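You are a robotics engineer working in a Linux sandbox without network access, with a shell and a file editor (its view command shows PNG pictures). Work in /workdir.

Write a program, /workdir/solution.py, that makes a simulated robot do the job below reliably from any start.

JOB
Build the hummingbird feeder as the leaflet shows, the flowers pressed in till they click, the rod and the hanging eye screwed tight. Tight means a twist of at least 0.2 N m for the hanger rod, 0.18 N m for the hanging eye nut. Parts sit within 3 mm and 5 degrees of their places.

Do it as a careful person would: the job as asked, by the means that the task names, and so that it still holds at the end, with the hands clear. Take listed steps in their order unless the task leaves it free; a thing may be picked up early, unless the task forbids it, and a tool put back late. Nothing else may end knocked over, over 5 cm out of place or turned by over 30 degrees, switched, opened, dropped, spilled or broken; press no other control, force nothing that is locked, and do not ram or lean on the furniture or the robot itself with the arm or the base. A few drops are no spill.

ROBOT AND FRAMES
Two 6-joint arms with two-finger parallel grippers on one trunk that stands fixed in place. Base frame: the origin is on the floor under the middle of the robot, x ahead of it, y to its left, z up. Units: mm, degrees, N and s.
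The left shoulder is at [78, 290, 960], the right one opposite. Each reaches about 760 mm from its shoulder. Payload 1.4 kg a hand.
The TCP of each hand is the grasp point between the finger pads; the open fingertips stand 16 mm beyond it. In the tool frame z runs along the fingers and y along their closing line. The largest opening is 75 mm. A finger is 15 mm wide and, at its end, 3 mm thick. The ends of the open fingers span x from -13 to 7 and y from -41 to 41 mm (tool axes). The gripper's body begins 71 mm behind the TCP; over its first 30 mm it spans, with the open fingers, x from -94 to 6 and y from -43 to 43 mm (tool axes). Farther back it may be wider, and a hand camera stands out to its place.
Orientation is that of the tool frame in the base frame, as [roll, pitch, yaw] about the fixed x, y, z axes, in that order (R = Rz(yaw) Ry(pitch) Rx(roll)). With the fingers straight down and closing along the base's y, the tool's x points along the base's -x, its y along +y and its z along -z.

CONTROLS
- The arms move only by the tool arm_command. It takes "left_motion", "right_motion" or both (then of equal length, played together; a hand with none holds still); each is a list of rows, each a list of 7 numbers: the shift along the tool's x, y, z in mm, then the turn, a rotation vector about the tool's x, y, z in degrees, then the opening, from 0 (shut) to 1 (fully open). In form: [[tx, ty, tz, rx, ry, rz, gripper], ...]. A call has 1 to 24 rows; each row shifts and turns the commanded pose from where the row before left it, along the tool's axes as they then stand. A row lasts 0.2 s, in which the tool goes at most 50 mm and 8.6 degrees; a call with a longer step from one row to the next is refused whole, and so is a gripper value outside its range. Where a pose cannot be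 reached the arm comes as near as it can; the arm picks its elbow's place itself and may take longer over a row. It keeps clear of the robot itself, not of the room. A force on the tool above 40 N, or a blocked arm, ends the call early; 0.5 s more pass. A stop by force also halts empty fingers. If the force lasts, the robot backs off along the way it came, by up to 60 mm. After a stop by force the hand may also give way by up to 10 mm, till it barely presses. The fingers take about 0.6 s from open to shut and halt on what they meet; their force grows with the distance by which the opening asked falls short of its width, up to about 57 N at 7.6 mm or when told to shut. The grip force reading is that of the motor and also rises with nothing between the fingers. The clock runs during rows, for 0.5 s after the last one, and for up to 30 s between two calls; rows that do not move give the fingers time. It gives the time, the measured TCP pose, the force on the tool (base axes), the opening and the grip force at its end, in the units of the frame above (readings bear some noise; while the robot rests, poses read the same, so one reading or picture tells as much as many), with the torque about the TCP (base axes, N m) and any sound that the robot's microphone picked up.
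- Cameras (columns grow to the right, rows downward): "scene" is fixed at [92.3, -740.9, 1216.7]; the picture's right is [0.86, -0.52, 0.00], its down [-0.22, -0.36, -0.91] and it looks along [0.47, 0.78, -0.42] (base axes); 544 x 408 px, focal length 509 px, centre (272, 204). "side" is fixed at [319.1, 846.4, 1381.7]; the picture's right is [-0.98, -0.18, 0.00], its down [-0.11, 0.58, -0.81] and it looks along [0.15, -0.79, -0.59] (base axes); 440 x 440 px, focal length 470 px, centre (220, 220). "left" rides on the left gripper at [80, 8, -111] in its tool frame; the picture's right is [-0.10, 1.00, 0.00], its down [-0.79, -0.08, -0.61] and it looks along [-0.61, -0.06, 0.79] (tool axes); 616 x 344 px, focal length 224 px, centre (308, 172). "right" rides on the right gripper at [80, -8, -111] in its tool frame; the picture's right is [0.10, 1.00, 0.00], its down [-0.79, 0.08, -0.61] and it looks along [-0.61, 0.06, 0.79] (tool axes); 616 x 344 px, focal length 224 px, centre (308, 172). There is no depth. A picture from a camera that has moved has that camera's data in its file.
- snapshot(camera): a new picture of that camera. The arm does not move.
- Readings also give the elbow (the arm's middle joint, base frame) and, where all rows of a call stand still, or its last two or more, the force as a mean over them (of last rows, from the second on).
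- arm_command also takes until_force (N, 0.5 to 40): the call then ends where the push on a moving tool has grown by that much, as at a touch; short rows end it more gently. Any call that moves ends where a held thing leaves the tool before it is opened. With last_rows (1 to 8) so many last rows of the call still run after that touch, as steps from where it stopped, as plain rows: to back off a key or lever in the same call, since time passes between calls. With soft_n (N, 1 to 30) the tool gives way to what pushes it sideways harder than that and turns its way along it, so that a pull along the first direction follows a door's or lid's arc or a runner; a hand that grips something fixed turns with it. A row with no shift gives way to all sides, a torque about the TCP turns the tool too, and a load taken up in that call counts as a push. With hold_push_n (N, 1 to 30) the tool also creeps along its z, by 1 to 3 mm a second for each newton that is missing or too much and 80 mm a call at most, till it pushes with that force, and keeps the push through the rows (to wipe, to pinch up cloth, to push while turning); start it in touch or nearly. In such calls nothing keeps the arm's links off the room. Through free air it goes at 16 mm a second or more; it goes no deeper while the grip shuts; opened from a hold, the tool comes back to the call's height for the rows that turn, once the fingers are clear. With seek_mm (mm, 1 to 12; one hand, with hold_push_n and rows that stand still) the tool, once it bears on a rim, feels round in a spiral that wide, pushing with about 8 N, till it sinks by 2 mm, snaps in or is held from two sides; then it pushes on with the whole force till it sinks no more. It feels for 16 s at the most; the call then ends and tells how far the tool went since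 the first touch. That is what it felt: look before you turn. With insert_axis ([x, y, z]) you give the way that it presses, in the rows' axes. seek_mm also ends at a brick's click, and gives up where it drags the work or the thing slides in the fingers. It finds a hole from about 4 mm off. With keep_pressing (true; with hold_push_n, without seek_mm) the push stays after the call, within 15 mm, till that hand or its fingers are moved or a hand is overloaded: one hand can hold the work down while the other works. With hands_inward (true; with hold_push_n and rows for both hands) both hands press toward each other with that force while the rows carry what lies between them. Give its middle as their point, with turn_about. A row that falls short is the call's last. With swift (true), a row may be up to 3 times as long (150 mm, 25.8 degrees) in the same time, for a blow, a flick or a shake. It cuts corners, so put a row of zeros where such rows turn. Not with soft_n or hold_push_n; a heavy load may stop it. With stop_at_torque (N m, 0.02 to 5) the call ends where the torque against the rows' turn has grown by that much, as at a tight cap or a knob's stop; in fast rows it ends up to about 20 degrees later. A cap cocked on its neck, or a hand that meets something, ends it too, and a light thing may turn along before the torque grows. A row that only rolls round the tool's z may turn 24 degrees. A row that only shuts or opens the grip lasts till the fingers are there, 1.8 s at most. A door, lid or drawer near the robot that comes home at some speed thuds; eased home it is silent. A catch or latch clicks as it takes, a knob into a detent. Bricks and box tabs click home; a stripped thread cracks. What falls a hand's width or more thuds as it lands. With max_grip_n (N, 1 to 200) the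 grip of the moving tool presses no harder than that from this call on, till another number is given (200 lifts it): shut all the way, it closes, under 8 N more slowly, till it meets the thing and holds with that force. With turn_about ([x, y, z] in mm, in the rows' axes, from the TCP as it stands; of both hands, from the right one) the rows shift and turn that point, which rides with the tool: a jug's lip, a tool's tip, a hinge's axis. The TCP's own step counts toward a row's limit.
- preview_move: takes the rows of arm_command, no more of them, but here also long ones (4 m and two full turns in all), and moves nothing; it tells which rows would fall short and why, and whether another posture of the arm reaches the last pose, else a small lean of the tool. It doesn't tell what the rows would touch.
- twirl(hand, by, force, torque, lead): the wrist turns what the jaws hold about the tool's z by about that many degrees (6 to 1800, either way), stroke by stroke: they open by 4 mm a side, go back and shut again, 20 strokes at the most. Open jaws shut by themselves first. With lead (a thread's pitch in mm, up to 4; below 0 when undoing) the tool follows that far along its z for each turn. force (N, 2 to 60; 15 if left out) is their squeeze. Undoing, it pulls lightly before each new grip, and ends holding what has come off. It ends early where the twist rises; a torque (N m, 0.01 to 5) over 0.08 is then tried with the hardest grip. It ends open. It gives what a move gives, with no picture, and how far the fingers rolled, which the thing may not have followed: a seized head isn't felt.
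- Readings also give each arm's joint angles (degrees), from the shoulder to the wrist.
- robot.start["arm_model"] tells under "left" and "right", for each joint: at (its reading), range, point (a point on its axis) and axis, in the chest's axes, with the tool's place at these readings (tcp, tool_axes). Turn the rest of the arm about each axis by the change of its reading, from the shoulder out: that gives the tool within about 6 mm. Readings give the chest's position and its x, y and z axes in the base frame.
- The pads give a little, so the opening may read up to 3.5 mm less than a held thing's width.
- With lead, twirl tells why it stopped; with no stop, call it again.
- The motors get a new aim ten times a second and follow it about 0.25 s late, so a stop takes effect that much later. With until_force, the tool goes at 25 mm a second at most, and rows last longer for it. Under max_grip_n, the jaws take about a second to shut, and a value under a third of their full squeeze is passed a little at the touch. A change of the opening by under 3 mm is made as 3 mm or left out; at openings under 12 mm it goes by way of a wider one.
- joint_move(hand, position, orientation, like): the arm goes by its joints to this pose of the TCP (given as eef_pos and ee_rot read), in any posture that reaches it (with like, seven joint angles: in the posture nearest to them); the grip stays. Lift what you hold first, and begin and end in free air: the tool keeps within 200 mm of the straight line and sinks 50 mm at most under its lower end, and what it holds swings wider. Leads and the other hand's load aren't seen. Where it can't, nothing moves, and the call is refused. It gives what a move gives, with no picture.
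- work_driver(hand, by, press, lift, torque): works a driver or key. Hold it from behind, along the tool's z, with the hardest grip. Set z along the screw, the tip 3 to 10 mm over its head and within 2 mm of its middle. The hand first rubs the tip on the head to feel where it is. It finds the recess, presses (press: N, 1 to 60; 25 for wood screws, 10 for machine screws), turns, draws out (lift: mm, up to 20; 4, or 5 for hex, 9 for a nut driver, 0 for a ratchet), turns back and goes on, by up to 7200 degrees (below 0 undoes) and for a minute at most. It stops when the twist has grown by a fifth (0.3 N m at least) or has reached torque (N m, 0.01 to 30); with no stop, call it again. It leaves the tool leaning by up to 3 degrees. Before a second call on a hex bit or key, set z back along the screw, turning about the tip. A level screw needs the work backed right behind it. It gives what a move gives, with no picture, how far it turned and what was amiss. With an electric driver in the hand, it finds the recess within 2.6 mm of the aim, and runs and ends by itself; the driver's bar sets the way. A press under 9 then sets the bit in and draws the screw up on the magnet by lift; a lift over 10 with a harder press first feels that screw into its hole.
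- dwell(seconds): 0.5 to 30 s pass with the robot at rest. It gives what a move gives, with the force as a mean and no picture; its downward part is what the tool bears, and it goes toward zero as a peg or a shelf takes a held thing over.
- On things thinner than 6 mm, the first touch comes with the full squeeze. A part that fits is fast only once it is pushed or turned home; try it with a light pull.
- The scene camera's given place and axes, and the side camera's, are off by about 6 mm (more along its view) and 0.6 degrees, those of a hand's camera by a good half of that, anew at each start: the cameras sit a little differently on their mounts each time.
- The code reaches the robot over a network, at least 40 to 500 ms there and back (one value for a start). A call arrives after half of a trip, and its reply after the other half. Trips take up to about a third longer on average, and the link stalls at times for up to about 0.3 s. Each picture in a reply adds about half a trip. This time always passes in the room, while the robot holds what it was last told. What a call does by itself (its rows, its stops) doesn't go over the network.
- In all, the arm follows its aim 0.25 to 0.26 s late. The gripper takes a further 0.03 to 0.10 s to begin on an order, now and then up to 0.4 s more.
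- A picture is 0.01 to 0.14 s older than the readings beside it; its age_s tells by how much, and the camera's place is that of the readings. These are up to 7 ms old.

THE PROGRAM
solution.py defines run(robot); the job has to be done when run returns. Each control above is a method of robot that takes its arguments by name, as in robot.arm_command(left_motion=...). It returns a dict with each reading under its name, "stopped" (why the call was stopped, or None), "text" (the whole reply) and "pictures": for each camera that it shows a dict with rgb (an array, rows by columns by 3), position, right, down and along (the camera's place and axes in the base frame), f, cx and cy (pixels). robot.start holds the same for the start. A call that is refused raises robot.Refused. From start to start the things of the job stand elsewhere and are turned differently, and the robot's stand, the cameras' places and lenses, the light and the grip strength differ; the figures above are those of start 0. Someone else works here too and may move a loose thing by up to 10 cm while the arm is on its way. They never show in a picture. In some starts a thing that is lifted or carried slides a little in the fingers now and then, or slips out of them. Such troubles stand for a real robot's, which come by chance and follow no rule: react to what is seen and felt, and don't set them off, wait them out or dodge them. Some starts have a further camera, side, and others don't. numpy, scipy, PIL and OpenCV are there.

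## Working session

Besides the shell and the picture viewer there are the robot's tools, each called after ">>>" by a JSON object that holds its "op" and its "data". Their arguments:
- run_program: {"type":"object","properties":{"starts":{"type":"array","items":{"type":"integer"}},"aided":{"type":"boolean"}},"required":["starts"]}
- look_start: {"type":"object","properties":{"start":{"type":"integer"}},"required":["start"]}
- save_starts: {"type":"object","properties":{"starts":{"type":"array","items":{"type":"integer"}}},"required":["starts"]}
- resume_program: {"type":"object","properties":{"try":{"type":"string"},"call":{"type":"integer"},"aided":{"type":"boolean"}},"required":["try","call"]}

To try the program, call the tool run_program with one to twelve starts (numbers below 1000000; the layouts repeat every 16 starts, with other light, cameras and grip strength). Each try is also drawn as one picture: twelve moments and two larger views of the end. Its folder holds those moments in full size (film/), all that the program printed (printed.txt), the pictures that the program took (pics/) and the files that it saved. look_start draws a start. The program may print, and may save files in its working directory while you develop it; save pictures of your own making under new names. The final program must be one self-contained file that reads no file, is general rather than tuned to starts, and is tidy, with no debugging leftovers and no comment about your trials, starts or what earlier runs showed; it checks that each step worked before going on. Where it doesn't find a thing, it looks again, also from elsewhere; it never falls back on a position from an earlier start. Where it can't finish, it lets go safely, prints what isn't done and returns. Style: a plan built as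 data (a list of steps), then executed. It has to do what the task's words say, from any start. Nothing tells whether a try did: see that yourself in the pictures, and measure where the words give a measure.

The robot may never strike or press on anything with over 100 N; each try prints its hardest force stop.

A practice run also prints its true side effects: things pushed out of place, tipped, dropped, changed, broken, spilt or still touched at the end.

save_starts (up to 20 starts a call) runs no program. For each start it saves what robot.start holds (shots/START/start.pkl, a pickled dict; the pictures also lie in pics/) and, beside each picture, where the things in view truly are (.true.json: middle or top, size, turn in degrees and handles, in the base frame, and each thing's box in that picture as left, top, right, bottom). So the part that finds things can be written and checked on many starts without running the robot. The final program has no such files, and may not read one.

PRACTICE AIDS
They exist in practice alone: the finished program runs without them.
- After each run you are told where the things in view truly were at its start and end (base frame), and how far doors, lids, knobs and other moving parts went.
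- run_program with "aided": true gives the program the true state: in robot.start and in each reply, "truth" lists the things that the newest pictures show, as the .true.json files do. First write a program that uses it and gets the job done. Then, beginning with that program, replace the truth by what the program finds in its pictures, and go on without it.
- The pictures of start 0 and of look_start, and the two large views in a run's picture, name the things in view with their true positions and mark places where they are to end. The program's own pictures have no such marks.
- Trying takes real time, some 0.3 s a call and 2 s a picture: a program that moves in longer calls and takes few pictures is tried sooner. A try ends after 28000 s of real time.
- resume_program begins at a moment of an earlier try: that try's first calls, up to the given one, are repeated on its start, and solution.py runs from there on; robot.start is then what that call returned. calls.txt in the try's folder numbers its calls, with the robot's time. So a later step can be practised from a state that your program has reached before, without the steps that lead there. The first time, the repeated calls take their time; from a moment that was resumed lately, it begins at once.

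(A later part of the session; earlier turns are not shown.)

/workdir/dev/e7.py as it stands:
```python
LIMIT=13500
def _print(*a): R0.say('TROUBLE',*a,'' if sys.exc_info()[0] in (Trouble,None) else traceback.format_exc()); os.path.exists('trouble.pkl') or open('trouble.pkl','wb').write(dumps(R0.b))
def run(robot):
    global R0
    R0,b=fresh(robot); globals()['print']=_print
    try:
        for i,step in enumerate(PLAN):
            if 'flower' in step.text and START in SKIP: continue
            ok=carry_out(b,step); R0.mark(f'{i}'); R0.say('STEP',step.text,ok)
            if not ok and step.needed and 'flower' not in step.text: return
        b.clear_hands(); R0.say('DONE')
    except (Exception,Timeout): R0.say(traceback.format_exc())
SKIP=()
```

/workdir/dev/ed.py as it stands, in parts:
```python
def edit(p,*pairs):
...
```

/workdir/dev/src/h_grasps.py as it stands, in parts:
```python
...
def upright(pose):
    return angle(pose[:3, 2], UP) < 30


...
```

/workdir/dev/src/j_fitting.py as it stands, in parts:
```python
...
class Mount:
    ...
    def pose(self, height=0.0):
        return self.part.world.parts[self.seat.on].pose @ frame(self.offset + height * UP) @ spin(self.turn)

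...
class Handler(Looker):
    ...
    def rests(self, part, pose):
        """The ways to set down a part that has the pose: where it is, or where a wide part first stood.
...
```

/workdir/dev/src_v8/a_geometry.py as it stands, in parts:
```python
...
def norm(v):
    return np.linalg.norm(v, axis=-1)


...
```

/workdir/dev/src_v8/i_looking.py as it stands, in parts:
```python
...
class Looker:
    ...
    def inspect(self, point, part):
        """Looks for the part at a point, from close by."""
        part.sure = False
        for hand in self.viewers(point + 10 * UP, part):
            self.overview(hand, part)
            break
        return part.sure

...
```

```bash
cd /workdir/dev; cp -r src src_v9; python3 final.py ../solution.py; cp ../solution.py solution_v9.py; python3 -m py_compile ../solution.py; rm -rf ../__pycache__; awk 'length>150' ../solution.py | wc -l; wc ../solution.py; diff solution_v8.py solution_v9.py; cat src/j_fitting.py
```

```text
unused contour eye
0
  2394  15390 123077 ../solution.py


# ---------------------------------------------------------------- fitting parts

# What a part sits on and how high in that one's frame; how far above that it meets its hole or pin, with which
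# height of its own; from how high it comes; how well it must be aimed; how far the fingers may lean; the turns it
# may have; and where it comes to rest before it is pressed or screwed on.
Seat = namedtuple('Seat', 'on height mouth aim clear tolerance lean turns rest', defaults=[AZIMUTHS, 0.0])
SEATS = {'cover': Seat('basin', 29.0, 34.0, 5.0, 55, 1.0, 40), 'ring': Seat('cover', 9.0, 18.8, 0.0, 45, 1.2, 40, AZIMUTHS[::6]),
         'flower': Seat('cover', 1.0, 8.0, 0.0, 30, 0.9, 22, rest=1.3), 'rod': Seat('basin', 56.8, 11.2, 0.0, 33, 0.9, 22, rest=8.8),
         'roof': Seat('rod', 58.3, 57.7, 22.5, 99, 1.2, 32), 'cup': Seat('rod', 101.9, 36.6, 0.0, 58, 0.9, 25),
         'nut': Seat('rod', 127.6, 10.9, 0.0, 32, 0.9, 22, rest=5.8)}
THREADED = ('rod', 'nut')
PECKS = 1.3 * np.r_[np.zeros((3, 3)), around([0, 180, 90, 270])]
ON_ITS_SIDE = frame((0, 16, 18.6), rot((97.5, 0, 0)))
PRESSES = (22, 30, 38)
AWKWARD = 6.0
EASY_REACH = 455.0


class Mount:
    """A part on its way onto its seat. Heights count from where it is to end."""

    def __init__(self, part, port=None):
        self.part, self.port, self.seat, self.turn = part, port, SEATS[part.kind], 0.0
        self.offset = self.seat.height * UP + (0 if port is None else PORT_RADIUS * around(90.0 * port))
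        self.keyed = len(self.seat.turns) < len(AZIMUTHS)

    def pose(self, height=0.0):
        return self.part.world.parts[self.seat.on].pose @ frame(self.offset + height * UP) @ spin(self.turn)

    def goal(self):
        return Goal(self.pose() @ spin(-self.turn), self.seat.turns, self.seat.clear, 60 * (self.part.kind in THREADED), True, self.seat.lean)

    def tool(self, height):
        return self.pose(height) @ inv(self.part.local)

    @property
    def point(self):
        return put(self.part.pose, self.seat.aim * UP)

    @property
    def mouth(self):
        return put(self.pose(self.seat.mouth), self.seat.aim * UP)

    @property
    def height(self):
        return put(inv(self.pose()), self.point)[2] - self.seat.aim

    @property
    def aside(self):
        return norm(put(inv(self.pose()), self.point)[:2])

    @property
    def tilt(self):
        return angle(self.part.pose[:3, 2], self.pose()[:3, 2])

    @property
    def askew(self):
        return heading(self.part.pose[:3, 0] @ self.pose()[:3, :3])

    def touch(self):
        """Takes in that the part bears on something, so that it cannot be above its rim."""
        world, above = self.part.world, self.height - self.seat.mouth
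        if 0 < above < 4:
            own, below = (lever(self.point - body.place) @ body.jacobian() for body in (self.part, world.parts[self.seat.on]))
            world.learn((own - below)[2:3] / 0.4, np.array([-0.3 - above]) / 0.4)

    def entered(self):
        return self.height < self.seat.mouth - min(3.0, 0.6 * (self.seat.mouth - self.seat.rest))

    def seated(self):
        square = abs(self.askew) < 4 and self.height < 2.5 if self.keyed else self.height < self.seat.rest + 4
        return square and self.aside < 3 and self.tilt < 4


def in_thread(part):
    """Whether a part is believed to stick in its thread, where it cannot swing."""
    return part.kind in THREADED and Mount(part).aside < 10 and Mount(part).height < SEATS[part.kind].mouth


class Handler(Looker):
    """Takes parts and sets them down."""

    def __init__(self, robot):
        super().__init__(robot)
        self.homes, self.site = {}, None

    def choose(self, part, pose, goal, extra=np.zeros((0, 3)), hold=None):
        """The best grasp of either hand that takes the part from the pose to the goal."""
        others = np.r_[self.left.obstacles(skip=[part], arms=False), extra]
        found = [best_grasp(hand, part, hold or hold_for(part, pose, goal), pose, goal, others) for hand in self.hands]
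        return min((grasp for grasp in found if grasp), key=lambda grasp: grasp.cost, default=None)

    def stretch(self, point):
        """How far the nearer arm has to reach out for the point."""
        return min(norm((point - hand.chain.points[0])[:2]) for hand in self.hands)

    def wide_parts(self, *kinds):
        """Points on parts of the feeder as they will sit where it is finished."""
        heights = {'basin': 0, 'ring': 38, 'rod': 57, 'roof': 114}
        site = self.basin.place if self.site is None else self.site
        return np.concatenate([SHAPES[kind].cloud + site + heights[kind] * UP for kind in kinds])

    def inland(self, spot):
        """The spot, drawn in from the board's long edges toward the middle of where the wide parts first stood."""
        middle = np.mean([self.homes.get(part, part.place)[0] for part in self.world.things() if part.shape.radius > 50])
        return np.r_[np.clip(spot[0], middle - 80, middle + 80), spot[1:]]

    def rests(self, part, pose):
        """The ways to set down a part that has the pose: where it is, or where a wide part first stood.

        It may be left as it is or be set upright; a flower that stands on its head can only be laid on its side.
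        """
        others = np.r_[self.left.obstacles(skip=[part], arms=False), self.wide_parts('basin', 'ring')]
        others = others[others[:, 2] < self.world.board + 70, :2]
        own = footprint(part, pose)
        spots = [own]
        for other, home in self.homes.items():
            spare = min(other.shape.radius - part.shape.radius - 10, 0.55 * other.shape.radius)
            ways = around([heading(hand.chain.points[0] - home) for hand in self.hands] + [0, 90, 270])
            spots += map(self.inland, [home, *home + spare * ways] if spare > 15 else [home] if spare > -18 else [])
        for spot in spots:
            free = norm(others - spot[:2]).min() - 3
            if free > part.shape.radius and not on_its_head(pose):
                yield Goal(frame(spot), AZIMUTHS, 30, rights=40 * (part.kind == 'nut' and not upright(pose)))
            for there in frame(spot) @ spin(AZIMUTHS[::3]) if free > part.shape.size and not upright(pose) else ():
                yield Goal(there @ frame(-own) @ pose, [0.0], 30, lean=np.inf)
                if on_its_head(pose):
                    yield Goal(there @ ON_ITS_SIDE, AZIMUTHS, 30, lean=np.inf)

    def plucks(self, part):
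        """Ways to move a flower or the nut that offers no proper grip: pinched regardless of how it lies, and set down nearer."""
        foot = frame(footprint(part, part.pose))
        for rest in self.rests(part, foot) if part.kind in ('flower', 'nut') else ():
            grasp = self.choose(part, foot, rest._replace(turns=AZIMUTHS), hold=ANY_HOLD)
            if grasp and norm(rest.pose[:3, 3] - foot[:3, 3]) > 30:
                there = rest.pose @ spin(grasp.turn) @ inv(foot) @ part.pose
                yield (grasp.cost + self.stretch(there[:3, 3]) / 20, grasp._replace(tool=inv(part.pose) @ foot @ grasp.tool),
                       Goal(there, [0.0], 30, lean=np.inf))

    def relay(self, part, goal, limit=np.inf):
        """Moves the part to a spot from which it goes to the goal at a cost under the limit. Returns whether there was one.

        A lying rod only has to get to where it can be stood up. With no limit and no such spot, a part is at least brought nearer.
        """
        options, nearer, shoulder = [], [], min((hand.chain.points[0] for hand in self.hands), key=lambda point: norm(point - goal.pose[:3, 3]))
        rests = sorted(self.rests(part, part.pose), key=lambda rest: norm(rest.pose[:3, 3] - shoulder) + 1000 * (not upright(rest.pose)))
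        for rest in rests:
            first = self.choose(part, part.pose, rest)
            stand_up = Goal(frame(footprint(part, rest.pose)), AZIMUTHS, 30)
            second = first and self.choose(part, rest.pose, stand_up if part.kind == 'rod' and not upright(rest.pose) else goal)
            if second and second.cost < limit:
                options.append((second.cost + first.cost / 2, first, rest))
                if len(options) == 6 or second.cost + first.cost < AWKWARD:
                    break
            elif first and limit == np.inf and norm(rest.pose[:3, 3] - shoulder) < norm(part.place - shoulder) - 40:
                nearer.append((first.cost + norm(rest.pose[:3, 3] - shoulder) / 10, first, rest))
        options = options or nearer or (self.plucks(part) if limit == np.inf else ())
        cost, first, rest = min(options, key=lambda option: option[0], default=(None, None, None))
        if first:
            self.trace('relay', part.kind, first.hand.side, first.cost, cost - first.cost / 2, rest.pose[:3, 3], upright(rest.pose))
            self.take(part, first)
            self.set_down(first.hand, rest)
        return first is not None

    def fetch(self, part, mounts):
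        """Takes the part with the grasp that best suits one of the mounts. Returns the hand and that mount."""
        if part.carried:
            return part.parent, mounts[0]
        for last in (False, False, False, True):
            self.locate(part)
            options = [(grasp, mount) for mount in mounts for grasp in [self.choose(part, part.pose, mount.goal())] if grasp]
            grasp, mount = min(options, key=lambda option: option[0].cost, default=(None, mounts[0]))
            self.trace('fetch', part.kind, part.place, grasp and (grasp.hand.side, round(grasp.cost, 1), round(angle(grasp.tool[:3, 2], -UP))))
            if last or grasp and grasp.cost < AWKWARD or not self.relay(part, mount.goal(), grasp.cost - 2.5 if grasp else np.inf):
                break
        if grasp is None:
            raise Trouble('no hand gets the %s to its seat' % part.kind)
        self.take(part, grasp)
        return grasp.hand, mount

    def take(self, part, grasp):
        """Takes the part and lifts it. The grasp counts as failed until that is done."""
        hand, planned = grasp.hand, part.pose
        hand.grip = grasp.opening / OPEN
        hand.failed.append(planned @ grasp.tool)
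        self.make_room(hand, planned @ grasp.tool)
        outside = hand.outside(planned @ grasp.tool, 50)
        self.move(hand, outside)
        for back in (50, 18):
            picture = hand.picture()
            if not self.study(picture, [part]) and (back > 20 or self.world.outline(picture, part, 8)[1] > 0.6):
                if part.parent is None and part not in self.built():
                    self.overview(hand, part)
                raise Trouble('the %s is not where it was' % part.kind)
            if back > 20:
                way = gap(planned @ grasp.tool, outside)
                hand.line(moved(part.pose @ grasp.tool, way * 18 / max(18, norm(way[:3]))), speed=70)
        self.close_in(hand, part.pose @ grasp.tool)
        if part.parent is None and part.pose[2, 2] > 0.999 and part.shape.radius > 50:
            self.homes.setdefault(part, part.place)
        self.grasp(hand, part, grasp.hold)
        self.lift(hand)
        hand.failed.pop()
        self.look(hand, part)
        self.trace('took', part.kind, hand.width, gap(inv(grasp.tool), part.local))

    def over_build(self, part):
        return part is not self.basin and norm((part.place - self.basin.place)[:2]) < 60

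    def lift(self, hand, height=30):
        """Lifts the held part straight up; off the build, far enough to clear it."""
        part = hand.held
        if self.over_build(part):
            height = max(5, SEATS[part.kind].clear - Mount(part).height)
        hand.rise(height)

    def close_in(self, hand, pose, tolerance=1.8):
        for speed in (70, 40, 40, 40, 40):
            if norm(gap(hand.pose, pose)[:3]) > tolerance:
                hand.line(pose, speed=speed)
        if norm(gap(hand.pose, pose)[:3]) > 10:
            raise Trouble('the %s arm does not get there' % hand.side)

    def pinch(self, hand, hold):
        hand.set_fingers(0, hold.force)
        return hand.width > 5 if hold is ANY_HOLD else abs(hand.width - hold.width + 1) < 4

    def grasp(self, hand, part, hold):
        """Shuts the fingers on a round part, which centres it between them."""
        opening = hand.width
        if not self.pinch(hand, hold):
            self.trace('missed', hand.width)
            hand.set_fingers(opening)
            part.sure = False
            raise Trouble('the fingers missed the %s' % part.kind)
        hand.held, hand.held_width, hand.taken_at, hand.sounds, part.level = part, hand.width, part.pose, '', False
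        part.hand_to(hand)
        self.world.forget(hand.misjudged, *MISJUDGED.get(part.kind, (0.5, 0.0)))
        part.loosen([0.7, 3, 0.7, 4, 1.5, 0.5])
        if hold is not ANY_HOLD:
            local, rows = part.local, np.zeros((2, len(self.world.state)))
            rows[0, part.at] = lever(local[:3, 2] * hold.height)[1] / 0.4
            rows[1, part.at[3:]] = np.cross(local[:3, 2], (0, 1, 0)) / 1.5
            self.world.learn(rows, -np.array([put(local, hold.height * UP)[1] / 0.4, np.degrees(local[1, 2]) / 1.5]))

    def let_go(self, hand, parent):
        """Eases off, opens the fingers and draws them away."""
        part, hand.held = hand.held, None
        part.hand_to(parent)
        part.loosen([1.5, 1.5, 2, 1.5, 1.5, 1.5])
        hand.queue([hand.slack] * 2)
        hand.set_fingers(hand.width + 14)
        hand.withdraw()

    def set_down(self, hand, goal):
        part, turn = hand.held, best_turn(hand, goal)
        if turn is None:
            raise Trouble('the %s cannot be set down there' % part.kind)
        pose = goal.pose @ spin(turn)
        self.move(hand, raised(pose, 28) @ inv(righted(hand, goal)))
        self.look(hand, part, self.built()[0])
        part.put_at(righted(hand, goal))
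        hand.line(raised(pose, 8) @ inv(part.local), speed=50)
        hand.dip(part.place, part.place[2] - pose[2, 3] + 3)
        self.let_go(hand, None)

    def put_away(self, hand):
        """Sets down what the hand holds at a free spot, or else where it was taken."""
        self.lift(hand, 10)
        rests = self.rests(hand.held, hand.taken_at) if hand.held is not self.basin else ()
        self.set_down(hand, next((rest for rest in rests if best_turn(hand, rest) is not None), Goal(hand.taken_at, AZIMUTHS, 30)))

    def clear_space(self):
        """Picks the site for finishing the feeder, and moves those parts away that no hand could take once it grows there."""
        small = [part for part in self.world.things() if part.parent is None and part.shape.radius < 30]
        costs = {part: self.choose(part, part.pose, Goal(part.pose, [0.0], 30)) for part in small}
        hemmed_in = any(costs[part] is None and norm(part.place - self.basin.place) < 150 for part in small)
        home = self.inland(self.homes.get(self.parts['cover'], self.basin.place))
        if hemmed_in or self.stretch(self.basin.place) > max(EASY_REACH, self.stretch(home) + 25):
            self.site = home
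        for part, now in costs.items():
            wide = self.wide_parts('basin', 'ring', *(('rod', 'roof') if part.kind in ('cup', 'nut') else ()))
            if now and norm(wide - part.place).min() < 130:
                later = self.choose(part, part.pose, Goal(part.pose, [0.0], 30), wide)
                self.trace('space', part.kind, now.cost, later and later.cost, quiet=True)
                if later is None or later.cost > now.cost + 3:
                    self.locate(part)
                    self.relay(part, Goal(frame(wide.mean(0) + 60 * UP), AZIMUTHS, 30))

    def carry_build(self):
        """Carries the build by its stud to the site where it is to be finished."""
        if self.site is not None and norm(self.basin.place - self.site) > 40:
            goal = Goal(frame(self.site), AZIMUTHS, 30)
            grasp = self.choose(self.basin, self.basin.pose, goal)
            if grasp is None:
                raise Trouble('no hand can carry the basin')
            self.trace('carry', grasp.hand.side, grasp.cost, angle(grasp.tool[:3, 2], -UP), self.site)
            self.take(self.basin, grasp)
            self.set_down(grasp.hand, goal)
            self.locate_build()
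        self.site = None


class Fitter(Handler):
    """Puts parts on their seats."""

    def __init__(self, robot):
        super().__init__(robot)
        self.free_ports = [0, 1, 2, 3]

    def aim(self, hand, mount, offset):
        """Brings the held part to where the shoulder alone can dip it into its hole, or onto its pin."""
        seat, far = mount.seat, True
        for last in [False] * 5 + [True]:
            if far:
                hand.line(frame(hand.above(mount.point, 9) + offset) @ mount.tool(seat.mouth), speed=50)
            self.measure(hand, mount.part)
            miss, above = norm(hand.miss(mount.point, mount.mouth + offset)), mount.height - seat.mouth
            self.trace('aim', above, hand.miss(mount.point, mount.mouth + offset), 'tilt', mount.tilt)
            far = miss > 6 or not 2.0 < above < 15 or mount.tilt > 5
            if last and (miss > 6 or mount.tilt > 10):
                raise Trouble('the %s cannot be lined up with its seat' % mount.part.kind)
            if last or not far and miss < seat.tolerance:
                return
            if not far:
                hand.trim(mount.point, mount.mouth + offset)

    def enter(self, hand, mount):
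        """Dips the part, and nudges it if it bears on a rim. Returns whether it may be in."""
        hand.dip(mount.point, mount.height - mount.seat.mouth + 5.5)
        self.jostle(mount.part)
        self.measure(hand, mount.part)
        self.trace('dipped', mount.height - mount.seat.mouth, 'aside', mount.aside, 'tilt', mount.tilt, true=mount.part.kind)
        if mount.aside < 5 and not mount.entered():
            hand.press(mount.point, 6)
            self.jostle(mount.part)
            self.measure(hand, mount.part)
            self.trace('nudged', mount.height - mount.seat.mouth, 'aside', mount.aside, 'tilt', mount.tilt, true=mount.part.kind)
            mount.touch()
        return mount.aside < 5 and (mount.entered() or mount.part.kind in THREADED)

    def insert(self, hand, mount, finish):
        """Brings the held part over its seat and tries to start it in, until finish tells that it is home."""
        seat, turn = mount.seat, best_turn(hand, mount.goal())
        if turn is None:
            raise Trouble('the %s sits badly in the fingers' % mount.part.kind)
        mount.turn = turn
        self.move(hand, mount.tool(seat.clear))
        self.watch(hand, mount.mouth, *mount.pose() @ spin([0, -50, -100] if mount.part.kind in THREADED else [0]) @ inv(mount.part.local))
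        self.measure(hand, mount.part)
        if norm(gap(hand.pose, mount.tool(seat.clear))[:2]) > 12:
            self.move(hand, mount.tool(seat.clear))
        for offset in PECKS:
            self.aim(hand, mount, offset)
            if self.enter(hand, mount) and finish(hand, mount):
                return
            hand.rise(max(seat.mouth + 7 - mount.height, 3), speed=50, free=False)
            self.jostle(mount.part)
        raise Trouble('the %s does not go in' % mount.part.kind)

    def lower(self, hand, mount):
        """Lowers the part as far as it goes. Returns whether it is then well in."""
        before = np.inf
        while mount.seat.rest + 1.5 < mount.height < before - 2.5:
            before = mount.height
            hand.line(mount.tool(max(before - 16, mount.seat.rest - 3)), speed=40, free=False)
            self.trace('lower', mount.height, mount.aside)
        return mount.height < mount.seat.mouth - 8

    def click(self, hand, mount):
        """Presses the held flower harder and harder. Returns whether it has clicked, or at least stays in its port."""
        for force in PRESSES:
            hand.press(mount.point, force)
            self.trace('press', force, hand.most_push(), hand.sounds, mount.height, mount.aside)
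            if 'snap' in hand.sounds:
                break
            self.jostle(mount.part)
            self.measure(hand, mount.part)
            if not mount.entered():
                return False
        return True

    def poke(self, hand, mount, axes):
        """Presses a flower that stands loose in its port with the shut fingertips, until it clicks."""
        top = mount.part.shape.height * UP
        hand.set_fingers(0, 20)
        self.move(hand, frame(put(mount.part.pose, top) + 30 * UP, axes) @ frame(-TIP * UP))
        self.measure(hand, mount.part)
        self.close_in(hand, frame(put(mount.part.pose, top) + hand.above(put(hand.pose, TIP * UP), 7), axes) @ frame(-TIP * UP))
        hand.dip(put(hand.pose, TIP * UP), 9)
        for force in PRESSES:
            if 'snap' not in hand.sounds:
                hand.press(put(hand.pose, TIP * UP), force)
                self.trace('poke', force, hand.sounds, put(inv(mount.part.pose) @ hand.pose, TIP * UP), true='flower')
        hand.rise(35, free=False)

    def on_seat(self, mount, eyes):
        """Looks at a part that has been let go. Returns whether it is seen on its seat."""
        part, pictures = mount.part, [eye.picture() for eye in eyes]
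        for picture in pictures:
            self.study(picture, self.built())

        def trial(local):
            part.put_at(local, [1.2, 1.2, 3, 2, 2, 3])
            return max([self.world.track(picture, part, 1.0) for picture in pictures])
        resting = inv(self.basin.pose) @ mount.pose(mount.seat.rest)
        part.sure = bool(self.world.best_of(part, [partial(trial, local) for local in (resting, part.local)], 0.4, 0.7))
        self.trace('released', part.sure, mount.height, mount.aside, mount.tilt, mount.askew, mount.seated(), true=part.kind)
        if not part.sure:
            part.put_at(resting, [1.2, 1.2, 3, 2, 2, 3])
        return part.sure and mount.seated()

    def check_seat(self, mount):
        """Whether the part is seen on its seat, from here or on a closer look."""
        if not mount.keyed:
            mount.turn += mount.askew
        return self.on_seat(mount, self.hands) or any(self.on_seat(mount, [eye]) for eye in self.viewers(mount.pose()[:3, 3]))

    def release(self, hand, mount):
        self.let_go(hand, self.basin)
        return self.check_seat(mount)

    def fasten(self, mount):
        """From now on the part counts as mounted, square on its seat."""
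        part, sideways = mount.part, [0, 1, 3, 4]
        misses = gap(part.local, inv(self.basin.pose) @ mount.pose())
        self.world.learn(np.eye(len(self.world.state))[part.at[sideways]] / 0.4, misses[sideways] / 0.4)
        part.fitted = part.sure = True

    def fit(self, name):
        """Sets a part on its seat."""
        hand, mount = self.fetch(self.parts[name], [Mount(self.parts[name])])
        self.insert(hand, mount, self.lower)
        if not self.release(hand, mount):
            raise Trouble('the %s is not on its seat' % name)
        self.fasten(mount)

    def click_in(self, count):
        """Presses flowers into the ports until so many have clicked. Those near the arms go first and leave room for the others."""
        while len(self.free_ports) > len(FLOWERS) - count:
            flower = min((self.parts[name] for name in FLOWERS if not self.parts[name].fitted),
                         key=lambda part: (part.parent is None, not part.known, self.stretch(part.place)))
            hand, mount = self.fetch(flower, [Mount(flower, port) for port in self.free_ports])
            self.insert(hand, mount, self.click)
            axes = hand.pose[:3, :3]
            try:
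                if self.release(hand, mount) and 'snap' not in hand.sounds:
                    self.poke(hand, mount, axes)
                if 'snap' not in hand.sounds:
                    raise Trouble('the flower does not click')
            finally:
                if 'snap' in hand.sounds:
                    self.free_ports.remove(mount.port)
                    self.fasten(mount)Traceback (most recent call last):
  File "/workdir/dev/final.py", line 23, in <module>
    if isinstance(n,ast.Assign) and n.targets[0].id not in used: print('constant never used',n.targets[0].id)
                                    ^^^^^^^^^^^^^^^
AttributeError: 'Tuple' object has no attribute 'id'
```

```bash
cd /workdir/dev; cat final.py
```

```text
"""writes the clean program: python3 final.py out.py"""
import glob,sys,ast,re
s=''.join(open(f).read() for f in sorted(glob.glob('src/[a-y]_*.py')))
s=''.join(l for l in s.splitlines(True) if 'self.trace(' not in l)
def sub(a,b):
    global s
    assert s.count(a)==1,(s.count(a),a); s=s.replace(a,b)
sub("        before = self.q\n        self.send([ready","        self.send([ready")
sub("        along = self.swing_back(stroke, mount, axis, end, push)\n","        self.swing_back(stroke, mount, axis, end, push)\n")
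sub("cost, first, rest = min(options","_, first, rest = min(options")
s,n=re.subn(r"        found = (self\.world\.best_of.*\n)        return found\n",r"        return \1",s); assert n==2
tree=ast.parse(s)
for f in ast.walk(tree):
    if isinstance(f,ast.FunctionDef):
        names=[n for n in ast.walk(f) if isinstance(n,ast.Name)]
        loads={n.id for n in names if isinstance(n.ctx,ast.Load)}
        for v in ({n.id for n in names if isinstance(n.ctx,ast.Store)}|{a.arg for a in f.args.args})-loads-{'_','self'}: print('unused',f.name,v)
used={n.id for n in ast.walk(tree) if isinstance(n,ast.Name) and isinstance(n.ctx,ast.Load)}|{n.attr for n in ast.walk(tree) if isinstance(n,ast.Attribute) and isinstance(n.ctx,ast.Load)}
for n in ast.walk(tree):
    if isinstance(n,(ast.FunctionDef,ast.ClassDef)) and n.name not in used and not n.name.startswith('__'): print('never used',n.name)
    if isinstance(n,ast.Attribute) and isinstance(n.ctx,ast.Store) and n.attr not in used: print('attr never read',n.attr)
for n in tree.body:
    if isinstance(n,ast.Assign) and n.targets[0].id not in used: print('constant never used',n.targets[0].id)
print(len(s.splitlines()),'lines, longest',max(map(len,s.splitlines())))
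open(sys.argv[1],'w').write(s)
```

```bash
cd /workdir/dev; sed -i 's/    if isinstance(n,ast.Assign) and n.targets\[0\].id not in used/    if isinstance(n,ast.Assign) and isinstance(n.targets[0],ast.Name) and n.targets[0].id not in used/' final.py; python3 final.py ../solution.py; cp ../solution.py solution_v9.py; python3 -m py_compile ../solution.py; rm -rf ../__pycache__; awk 'length>150' ../solution.py | wc -l; wc ../solution.py; diff solution_v8.py solution_v9.py; cat fk.sh; cat fs.py | head -30; ls lg | head -30
```

```text
unused contour eye
2409 lines, longest 150
0
  2409  15527 124051 ../solution.py
718a719,722
> # The robot keeps a hand's camera, whose outer end is this point of the tool, ahead of its own stand or above it.
> CAMERA_END = (92.0, 0.0, -118.0)
> STAND_FRONT, STAND_TOP = 180.0, 900.0
> 
839c843
<         """Joint readings that put the tool truly at T, and how far they stay from the joints' ends."""
---
>         """Joint readings that put the tool truly at T, and how far they stay from the joints' ends and from the robot's stand."""
842a847,848
>         end = put(self.chain.links(q)[0], CAMERA_END)
>         room = np.minimum(room, np.maximum(end[..., 0] - STAND_FRONT, end[..., 2] - STAND_TOP))
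1050c1056
<         self.trail = np.zeros(6)
---
>         self.trail, self.failed = np.zeros(6), []
1229a1236,1239
>     def failures(self, poses):
>         """How often this hand has tried in vain to take something at about each of the tool poses."""
>         return sum((norm(poses[..., :3, 3] - old[:3, 3]) < 30) & (norm(turn_of(poses[..., :3, :3] @ old[:3, :3].T)) < 20) for old in self.failed)
> 
1404c1414
<     take += 3 * askew + (shallower / 2.5) ** 2
---
>     take += 3 * askew + (shallower / 2.5) ** 2 + hand.failures(taking) ** 2
1891a1902
>         """Takes the part and lifts it. The grasp counts as failed until that is done."""
1893a1905
>         hand.failed.append(planned @ grasp.tool)
1910a1923
>         hand.failed.pop()
1926a1940,1941
>         if norm(gap(hand.pose, pose)[:3]) > 10:
>             raise Trouble('the %s arm does not get there' % hand.side)
1988c2003
<                 if later is None or later.cost > now.cost + 5:
---
>                 if later is None or later.cost > now.cost + 3:
#!/bin/bash
# fk.sh eN.py layouts... : compact dry runs
cd /workdir/dev; KEYS=${KEYS:-'TROUBLE,relay,stroke ,fetch nut,spare -'} python3 fake.py "$@" 2>&1 | grep -v "spare -[0-3]\.\|spare -0" | sed 's/np.float64//g; s/ before.*//; s/^\[[0-9 ]*\] *//' | cut -c1-130 | uniq | awk '{printf "%s; ", $0} /^==/{print ""}'
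import sys,re
for n in sys.argv[1:]:
    o=[]; L=open(f'/tmp/fake/start{n}/log.txt').read().replace('np.float64','')
    for l in L.split('\n'):
        l=re.sub(r'^\[[0-9 ]*\] *','',l); w=l.split()
        if not w: continue
        f=lambda s:re.findall(r'-?[0-9.]+',s)
        if w[0]=='fetch':
            m=re.search(r"\('(.).*?, \(?([0-9.]+)\)?, (-?\d+)",l); o.append(f"{w[1][:3]}:{m[1]}{m[3]}°/{m[2]}" if m else w[1][:3]+':None')
        elif w[0]=='relay': p=f(l[l.index('['):]); o.append(f"→{w[2][0]}({float(p[0]):.0f},{float(p[1]):.0f}{'' if w[-1]=='True' else ',lying'})")
        elif w[0]=='carry': o.append(f'CARRY {w[1][0]}{float(w[3]):.0f}°')
        elif w[0]=='stroke': o.append(f'[{w[1][0]}{float(w[2]):.0f}° span {float(w[3])-float(w[4]):.0f}]')
        elif w[0]=='leg' and not o[-1].startswith('max'): o.append(f'max{float(w[-1]):.0f}N')
        elif w[0]=='TROUBLE': o.append('!!'+l[18:])
        elif w[0]=='move' and float(w[-1])<-4: o.append(f'spare{w[-1]}')
        elif 'Error' in l: o.append(l)
    print(n,' '.join(o),re.findall(r'\[\d+ (\d+)\]',L)[-1]+'s')
lg
```

```bash
cd /workdir/dev; for n in 6 10 12; do echo == $n; grep -n "relay\|space\|fetch\|carry" /tmp/fake/start$n/log.txt | sed 's/np.float64//g' | cut -c1-190 | head -24; done
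```

```text
== 6
11:[12 16]     fetch cover [461.0, 381.0, 744.1] ('left', (0.9), 23)
23:[36 47]       . space flower 0.16 0.16
24:[36 47]       . space flower 0.16 2.77
25:[36 47]       . space flower 0.38 3.62
27:[38 51]     relay flower left 0.37 0.37 [586.0, 310.0, 744.5] True
34:[54 73]     fetch ring [564.0, -163.0, 744.3] ('right', (5.6), 38)
45:[77 103]     carry left 0.89 22.5 [494.5, 381.0, 744.1]
54:[96 134]     fetch flower [480.0, 261.0, 744.5] ('left', (3.3), 8)
67:[122 171]     fetch flower [431.0, 81.0, 744.5] ('left', (1.3), 0)
80:[148 206]     fetch flower [522.0, 253.0, 744.5] ('left', (1.3), 0)
93:[174 242]     fetch flower [581.5, 310.3, 741.6] ('left', (3.7), 15)
105:[199 277]     fetch rod [515.0, -310.0, 743.9] None
106:[199 277]     relay rod right 2.62 0.54 [523.1, 83.0, 744.3] True
112:[216 305]     fetch rod [519.9, 80.3, 741.3] ('left', (0.5), 15)
144:[339 531]     fetch roof [718.0, 303.0, 744.4] ('left', (15.3), 45)
160:[368 577]     fetch cup [390.0, 11.0, 744.2] ('left', (0.6), 15)
173:[394 612]     fetch nut [422.4, -88.7, 756.0] None
174:[394 612]     relay nut right 7.82 2.51 [526.8, 46.9, 744.3] True
180:[411 641]     fetch nut [523.7, 44.2, 741.3] ('left', (2.5), 15)
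== 10
11:[12 16]     fetch cover [451.0, 528.0, 744.1] ('left', (0.1), 0)
23:[36 46]       . space cup 1.71 8.43
25:[38 50]     relay cup left 1.67 0.1 [429.2, 512.5, 744.1] True
30:[53 75]       . space flower 0.17 5.25
32:[55 78]     relay flower left 0.14 0.11 [378.0, 234.0, 744.5] True
36:[69 99]       . space flower 0.11 0.11
37:[69 99]       . space flower 1.62 1.62
41:[71 102]     fetch ring [448.0, -46.0, 744.3] ('left', (3.3), 15)
56:[97 138]     fetch flower [370.7, 235.6, 741.6] ('left', (2.3), 23)
68:[122 170]     fetch flower [524.0, 394.0, 744.5] ('left', (1.3), 8)
80:[147 201]     fetch flower [578.0, 530.0, 744.5] ('left', (2.8), 23)
94:[174 241]     fetch flower [585.0, 60.0, 744.5] ('left', (4.3), 23)
106:[199 275]     fetch rod [511.0, -175.0, 743.9] ('left', (63.5), 53)
107:[199 275]     relay rod left 5.32 0.25 [451.0, 565.1, 744.1] True
113:[216 304]     fetch rod [448.1, 562.1, 741.0] ('left', (0.3), 15)
143:[337 524]     fetch roof [659.0, 358.0, 744.4] ('left', (2.9), 30)
158:[365 563]     fetch cup [425.0, 509.7, 741.2] ('left', (0.3), 15)
171:[391 597]     fetch nut [569.0, -237.4, 747.0] None
172:[391 597]     relay nut right 11.61 2.3 [429.2, -71.5, 744.3] True
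177:[407 622]     fetch nut [424.3, -73.9, 741.3] ('left', (2.3), 15)
== 12
11:[12 16]     fetch cover [451.0, 480.0, 744.1] ('left', (0.1), 0)
23:[36 47]       . space cup 2.67 3.27
24:[36 47]       . space flower 0.72 0.72
25:[36 47]       . space flower 0.16 2.17
26:[36 47]       . space flower 1.69 1.69
27:[36 47]       . space flower 0.15 0.15
28:[36 47]       . space nut 0.44 6.73
31:[39 53]     relay nut left 7.48 0.14 [451.0, 480.0, 744.1] True
38:[55 81]     fetch ring [459.0, -70.0, 744.3] ('left', (3.7), 23)
54:[82 122]     fetch flower [360.0, 202.0, 735.5] ('left', (3.0), 23)
66:[107 156]     fetch flower [518.0, 358.0, 744.5] ('left', (1.2), 0)
78:[132 186]     fetch flower [590.0, 224.0, 744.5] ('left', (2.2), 15)
91:[158 223]     fetch flower [640.0, 295.0, 744.5] ('left', (7.4), 30)
92:[158 223]     relay flower left 1.97 1.83 [451.0, 442.9, 744.1] True
97:[174 248]     fetch flower [446.5, 441.5, 741.1] ('left', (1.9), 0)
110:[200 285]     fetch rod [496.0, -211.0, 743.9] ('left', (63.6), 53)
111:[200 285]     relay rod left 5.45 0.31 [451.0, 442.9, 744.1] True
117:[217 314]     fetch rod [446.6, 440.6, 741.2] ('left', (0.3), 8)
148:[339 537]     fetch roof [717.6, 426.0, 743.5] ('left', (33.2), 53)
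149:[339 537]     relay roof left 5.89 1.51 [459.0, -70.0, 744.3] True
156:[357 572]     fetch roof [456.1, -67.5, 741.2] ('left', (1.5), 23)
173:[387 621]     fetch cup [620.0, 33.0, 744.2] ('left', (12.7), 38)
174:[387 621]     relay cup left 2.96 0.38 [424.8, -38.3, 744.3] True
180:[404 652]     fetch cup [421.6, -35.5, 741.5] ('left', (0.3), 15)
```

```bash
cd /workdir/dev; python3 - <<'E'
from ed import edit
import inspect
print(inspect.getsource(edit))
E
grep -n "def upright" -A6 src/*.py; grep -n "def footprint" -A8 src/*.py
```

```text
def edit(p,*pairs):
    p='/workdir/dev/'+(p if '/' in p else 'src/'+p); s=open(p).read()
    for x in pairs:
        if len(x)==2:
            assert x[0] in s,x[0]; s=s.replace(*x)
        else:
            i=s.index(x[0]); j=s.index(x[1],i) if x[1] else len(s); s=s[:i]+x[2]+s[j:]
    open(p,'w').write(s)

src/h_grasps.py:26:def upright(pose):
src/h_grasps.py-27-    return angle(pose[:3, 2], UP) < 30
src/h_grasps.py-28-
src/h_grasps.py-29-
src/h_grasps.py-30-def on_its_head(pose):
src/h_grasps.py-31-    return angle(pose[:3, 2], UP) > 150
src/h_grasps.py-32-
src/h_grasps.py:41:def footprint(part, pose):
src/h_grasps.py-42-    """The point of the table right under the middle of a part."""
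src/h_grasps.py-43-    return np.append(put(pose, part.shape.middle)[:2], put(pose, part.shape.cloud)[:, 2].min())
src/h_grasps.py-44-
src/h_grasps.py-45-
src/h_grasps.py-46-def tip_height(poses, opening=0.0):
src/h_grasps.py-47-    return put(poses, [(x, y, TIP) for x in (6.4, -5.5) for y in (opening / 2, -opening / 2)])[..., 2].min(-1)
src/h_grasps.py-48-
src/h_grasps.py-49-
```

```bash
cd /workdir/dev; python3 - <<'E'
from ed import edit
edit('j_fitting.py',
("""        rests = sorted(self.rests(part, part.pose), key=lambda rest: norm(rest.pose[:3, 3] - shoulder) + 1000 * (not upright(rest.pose)))
        for rest in rests:
""","""        rests = [rest for rest in self.rests(part, part.pose) if not upright(part.pose) or norm(rest.pose[:3, 3] - part.place) > 20]
        for rest in sorted(rests, key=lambda rest: norm(rest.pose[:3, 3] - shoulder) + 1000 * (not upright(rest.pose))):
"""))
E
(KEYS='TROUBLE,Trace,Error' ./fk.sh e7.py 0 1 2 3 4 5 6 7 > /tmp/a.txt &  KEYS='TROUBLE,Trace,Error' ./fk.sh e7.py 8 9 10 11 12 13 14 15 > /tmp/b.txt; wait); cat /tmp/a.txt /tmp/b.txt; python3 fs.py 0 1 2 3 4 5 6 7 8 9 10 11 12 13 14 15
```

```text
; == 0 820s cpu 22; 
; == 1 784s cpu 23; 
; == 2 788s cpu 24; 
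; == 3 862s cpu 26; 
; == 4 832s cpu 27; 
; == 5 789s cpu 23; 
; == 6 819s cpu 23; 
; == 7 809s cpu 22; 
; == 8 816s cpu 38; 
; == 9 884s cpu 24; 
; == 10 815s cpu 24; 
; == 11 824s cpu 27; 
; == 12 886s cpu 25; 
; == 13 857s cpu 23; 
; == 14 880s cpu 26; 
; == 15 865s cpu 26; 
0 cov:l30°/1.7 rin:r38°/5.5 CARRY l30° flo:l0°/1.2 flo:l0°/1.2 flo:l0°/1.3 flo:l30°/7.9 →l(537,51) flo:l15°/2.5 rod:None →r(537,51) rod:l23°/0.8 [l8° span 225] max37N roo:l23°/1.6 cup:l15°/0.3 nut:None →r(537,51) nut:l15°/2.6 [l8° span 225] max38N 820s
1 cov:l0°/0.1 rin:l8°/3.1 flo:l0°/1.2 flo:l8°/1.3 flo:l23°/2.3 flo:l30°/7.1 →l(394,491) flo:l0°/1.2 rod:l38°/19.1 →l(394,491) rod:l8°/0.1 [l0° span 225] max38N roo:l30°/2.3 cup:l30°/3.2 nut:None →r(391,68) nut:l8°/2.3 [l0° span 225] max39N 784s
2 cov:l0°/0.1 rin:l38°/5.5 flo:l8°/1.4 flo:l8°/1.8 flo:l23°/3.0 flo:l30°/7.8 →l(446,448) flo:l0°/1.3 rod:l60°/97.3 →l(450,518) rod:l8°/0.3 [l8° span 225] max33N roo:l30°/2.3 cup:l15°/0.4 nut:None →l(450,481) nut:l15°/2.3 [l8° span 195] max36N 788s
3 cov:l8°/0.1 rin:r23°/3.8 CARRY l8° flo:l33°/3.9 flo:l8°/1.3 flo:l0°/1.3 flo:l53°/68.3 →r(475,98) flo:l0°/1.3 rod:None →r(444,80) rod:l8°/0.1 [l8° span 225] max38N roo:l38°/5.2 cup:None →r(451,77) cup:l15°/0.3 nut:None →r(444,80) nut:l15°/2.4 [l8° span 225] max39N 862s
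4 cov:l0°/0.1 rin:l15°/3.1 flo:l0°/1.2 flo:l0°/1.3 flo:l0°/1.6 flo:l30°/7.4 →l(431,437) flo:l8°/1.3 rod:r53°/63.7 →l(448,507) rod:l15°/0.3 [l8° span 225] max32N roo:l30°/3.3 cup:l38°/12.5 →l(424,458) cup:l15°/0.4 nut:None →r(424,-72) nut:l15°/2.4 [l8° span 165] max35N 832s
5 cov:l0°/0.1 →l(392,457) rin:l23°/4.6 flo:l0°/1.2 flo:l0°/1.2 flo:l0°/1.5 flo:l23°/2.6 rod:l38°/18.6 →l(392,457) rod:l8°/0.1 [l8° span 225] max39N roo:l23°/1.5 cup:l15°/1.0 nut:None →l(397,494) nut:l8°/2.0 [l8° span 225] max41N 789s
6 cov:l23°/0.9 rin:r38°/5.6 CARRY l22° flo:l8°/3.3 flo:l0°/1.3 flo:l0°/1.3 flo:l15°/2.5 rod:None →r(523,83) rod:l15°/0.5 [l0° span 225] max32N roo:l45°/15.3 cup:l15°/0.7 nut:None →r(527,47) nut:l15°/2.6 [l8° span 158] max35N 819s
7 cov:l8°/0.1 rin:r23°/3.9 CARRY l8° flo:l0°/1.2 flo:l28°/3.9 flo:l23°/2.8 flo:l23°/5.8 rod:None →r(447,90) rod:l8°/0.1 [l8° span 225] max40N roo:l38°/5.2 cup:l30°/3.2 nut:None →r(447,90) nut:l15°/2.3 [l8° span 225] max41N 809s
8 cov:l0°/0.1 rin:r45°/9.3 flo:l0°/1.2 flo:l23°/2.6 flo:l15°/2.6 flo:l23°/2.8 rod:r53°/63.8 →l(467,507) rod:l15°/0.3 [l8° span 225] max32N roo:l38°/5.3 cup:l15°/2.7 nut:None →r(541,-89) nut:l38°/20.9 →l(467,433) nut:l15°/2.3 [l8° span 158] max35N 816s
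9 cov:l8°/0.1 rin:r30°/5.0 CARRY l8° flo:l0°/1.2 flo:l0°/1.2 flo:l8°/1.4 flo:l53°/67.0 →r(455,91) flo:l0°/1.3 rod:None →r(455,91) rod:l8°/0.1 [l0° span 225] max36N roo:l45°/15.2 →l(476,-176) roo:l38°/5.5 cup:l15°/0.3 nut:None →r(455,91) nut:l15°/2.3 [l8° span 218] max38N 884s
10 cov:l0°/0.1 →l(429,512) →l(451,565) rin:l15°/3.3 flo:l0°/1.4 flo:l8°/1.3 flo:l23°/2.7 flo:l23°/4.2 rod:l53°/63.5 →l(451,565) rod:l8°/0.3 [l0° span 225] max33N roo:l30°/2.9 cup:l15°/0.3 nut:None →r(429,-72) nut:l15°/2.3 [l8° span 202] max35N 815s
11 cov:l8°/0.1 rin:r45°/9.5 flo:l8°/1.4 flo:l25°/3.4 flo:l23°/2.3 flo:l23°/5.3 rod:r53°/65.8 →l(478,445) rod:l15°/0.3 [l8° span 225] max31N roo:l23°/1.5 cup:l15°/0.5 nut:None →r(396,-260) nut:l45°/40.8 →l(456,408) nut:l15°/2.5 [l15° span 150] max30N 824s
12 cov:l0°/0.1 →l(451,480) rin:l23°/3.7 flo:l23°/3.0 flo:l0°/1.2 flo:l15°/2.2 flo:l30°/7.4 →l(451,443) flo:l0°/1.9 rod:l53°/63.6 →l(451,443) rod:l8°/0.3 [l8° span 225] max33N roo:l53°/33.2 →l(459,-70) roo:l23°/1.5 cup:l38°/12.7 →l(425,-38) cup:l15°/0.3 nut:l15°/2.3 [l8° span 188] max35N 886s
13 cov:l8°/0.2 rin:r30°/4.9 CARRY l8° flo:l0°/1.2 flo:l23°/3.1 flo:l30°/8.2 →r(467,100) flo:l0°/1.3 flo:l38°/19.4 →l(467,100) flo:l0°/1.4 rod:None →r(467,100) rod:l8°/0.1 [l8° span 225] max40N roo:l30°/2.5 cup:l15°/0.3 nut:None →r(499,50) nut:l15°/2.3 [l8° span 225] max41N 857s
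14 cov:l15°/0.4 rin:r15°/3.3 CARRY l15° flo:l0°/1.2 flo:l0°/1.2 flo:l30°/7.6 →l(440,4) flo:l8°/1.5 flo:l38°/19.7 →l(440,4) flo:l8°/1.5 rod:None →r(440,4) rod:l15°/0.3 [l8° span 225] max38N roo:l38°/6.3 cup:l38°/13.3 →r(446,-1) cup:l15°/0.3 nut:None →r(440,-38) nut:l15°/2.3 [l8° span 225] max40N 880s
15 cov:l8°/0.1 rin:l23°/4.0 flo:l15°/2.2 flo:l23°/2.6 flo:l30°/7.7 →l(452,468) flo:l0°/1.3 flo:l30°/8.0 →l(452,468) flo:l8°/1.4 rod:l53°/63.5 →l(452,468) rod:l15°/0.3 [l8° span 225] max30N roo:l38°/8.7 →l(452,505) roo:l23°/1.5 cup:l23°/1.3 nut:None →l(452,542) nut:l15°/2.9 [l22° span 150] max24N 865s
```

```bash
cd /workdir/dev; rm -rf src_v9; cp -r src src_v9; python3 final.py ../solution.py; cp ../solution.py solution_v9.py; python3 -m py_compile ../solution.py; rm -rf ../__pycache__; diff solution_v8.py solution_v9.py | tail -20; grep -c "trace" ../solution.py
```

```text
unused contour eye
2409 lines, longest 150
>     take += 3 * askew + (shallower / 2.5) ** 2 + hand.failures(taking) ** 2
1858,1859c1868,1869
<         rests = sorted(self.rests(part, part.pose), key=lambda rest: norm(rest.pose[:3, 3] - shoulder) + 1000 * (not upright(rest.pose)))
<         for rest in rests:
---
>         rests = [rest for rest in self.rests(part, part.pose) if not upright(part.pose) or norm(rest.pose[:3, 3] - part.place) > 20]
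>         for rest in sorted(rests, key=lambda rest: norm(rest.pose[:3, 3] - shoulder) + 1000 * (not upright(rest.pose))):
1891a1902
>         """Takes the part and lifts it. The grasp counts as failed until that is done."""
1893a1905
>         hand.failed.append(planned @ grasp.tool)
1910a1923
>         hand.failed.pop()
1926a1940,1941
>         if norm(gap(hand.pose, pose)[:3]) > 10:
>             raise Trouble('the %s arm does not get there' % hand.side)
1988c2003
<                 if later is None or later.cost > now.cost + 5:
---
>                 if later is None or later.cost > now.cost + 3:
0
```

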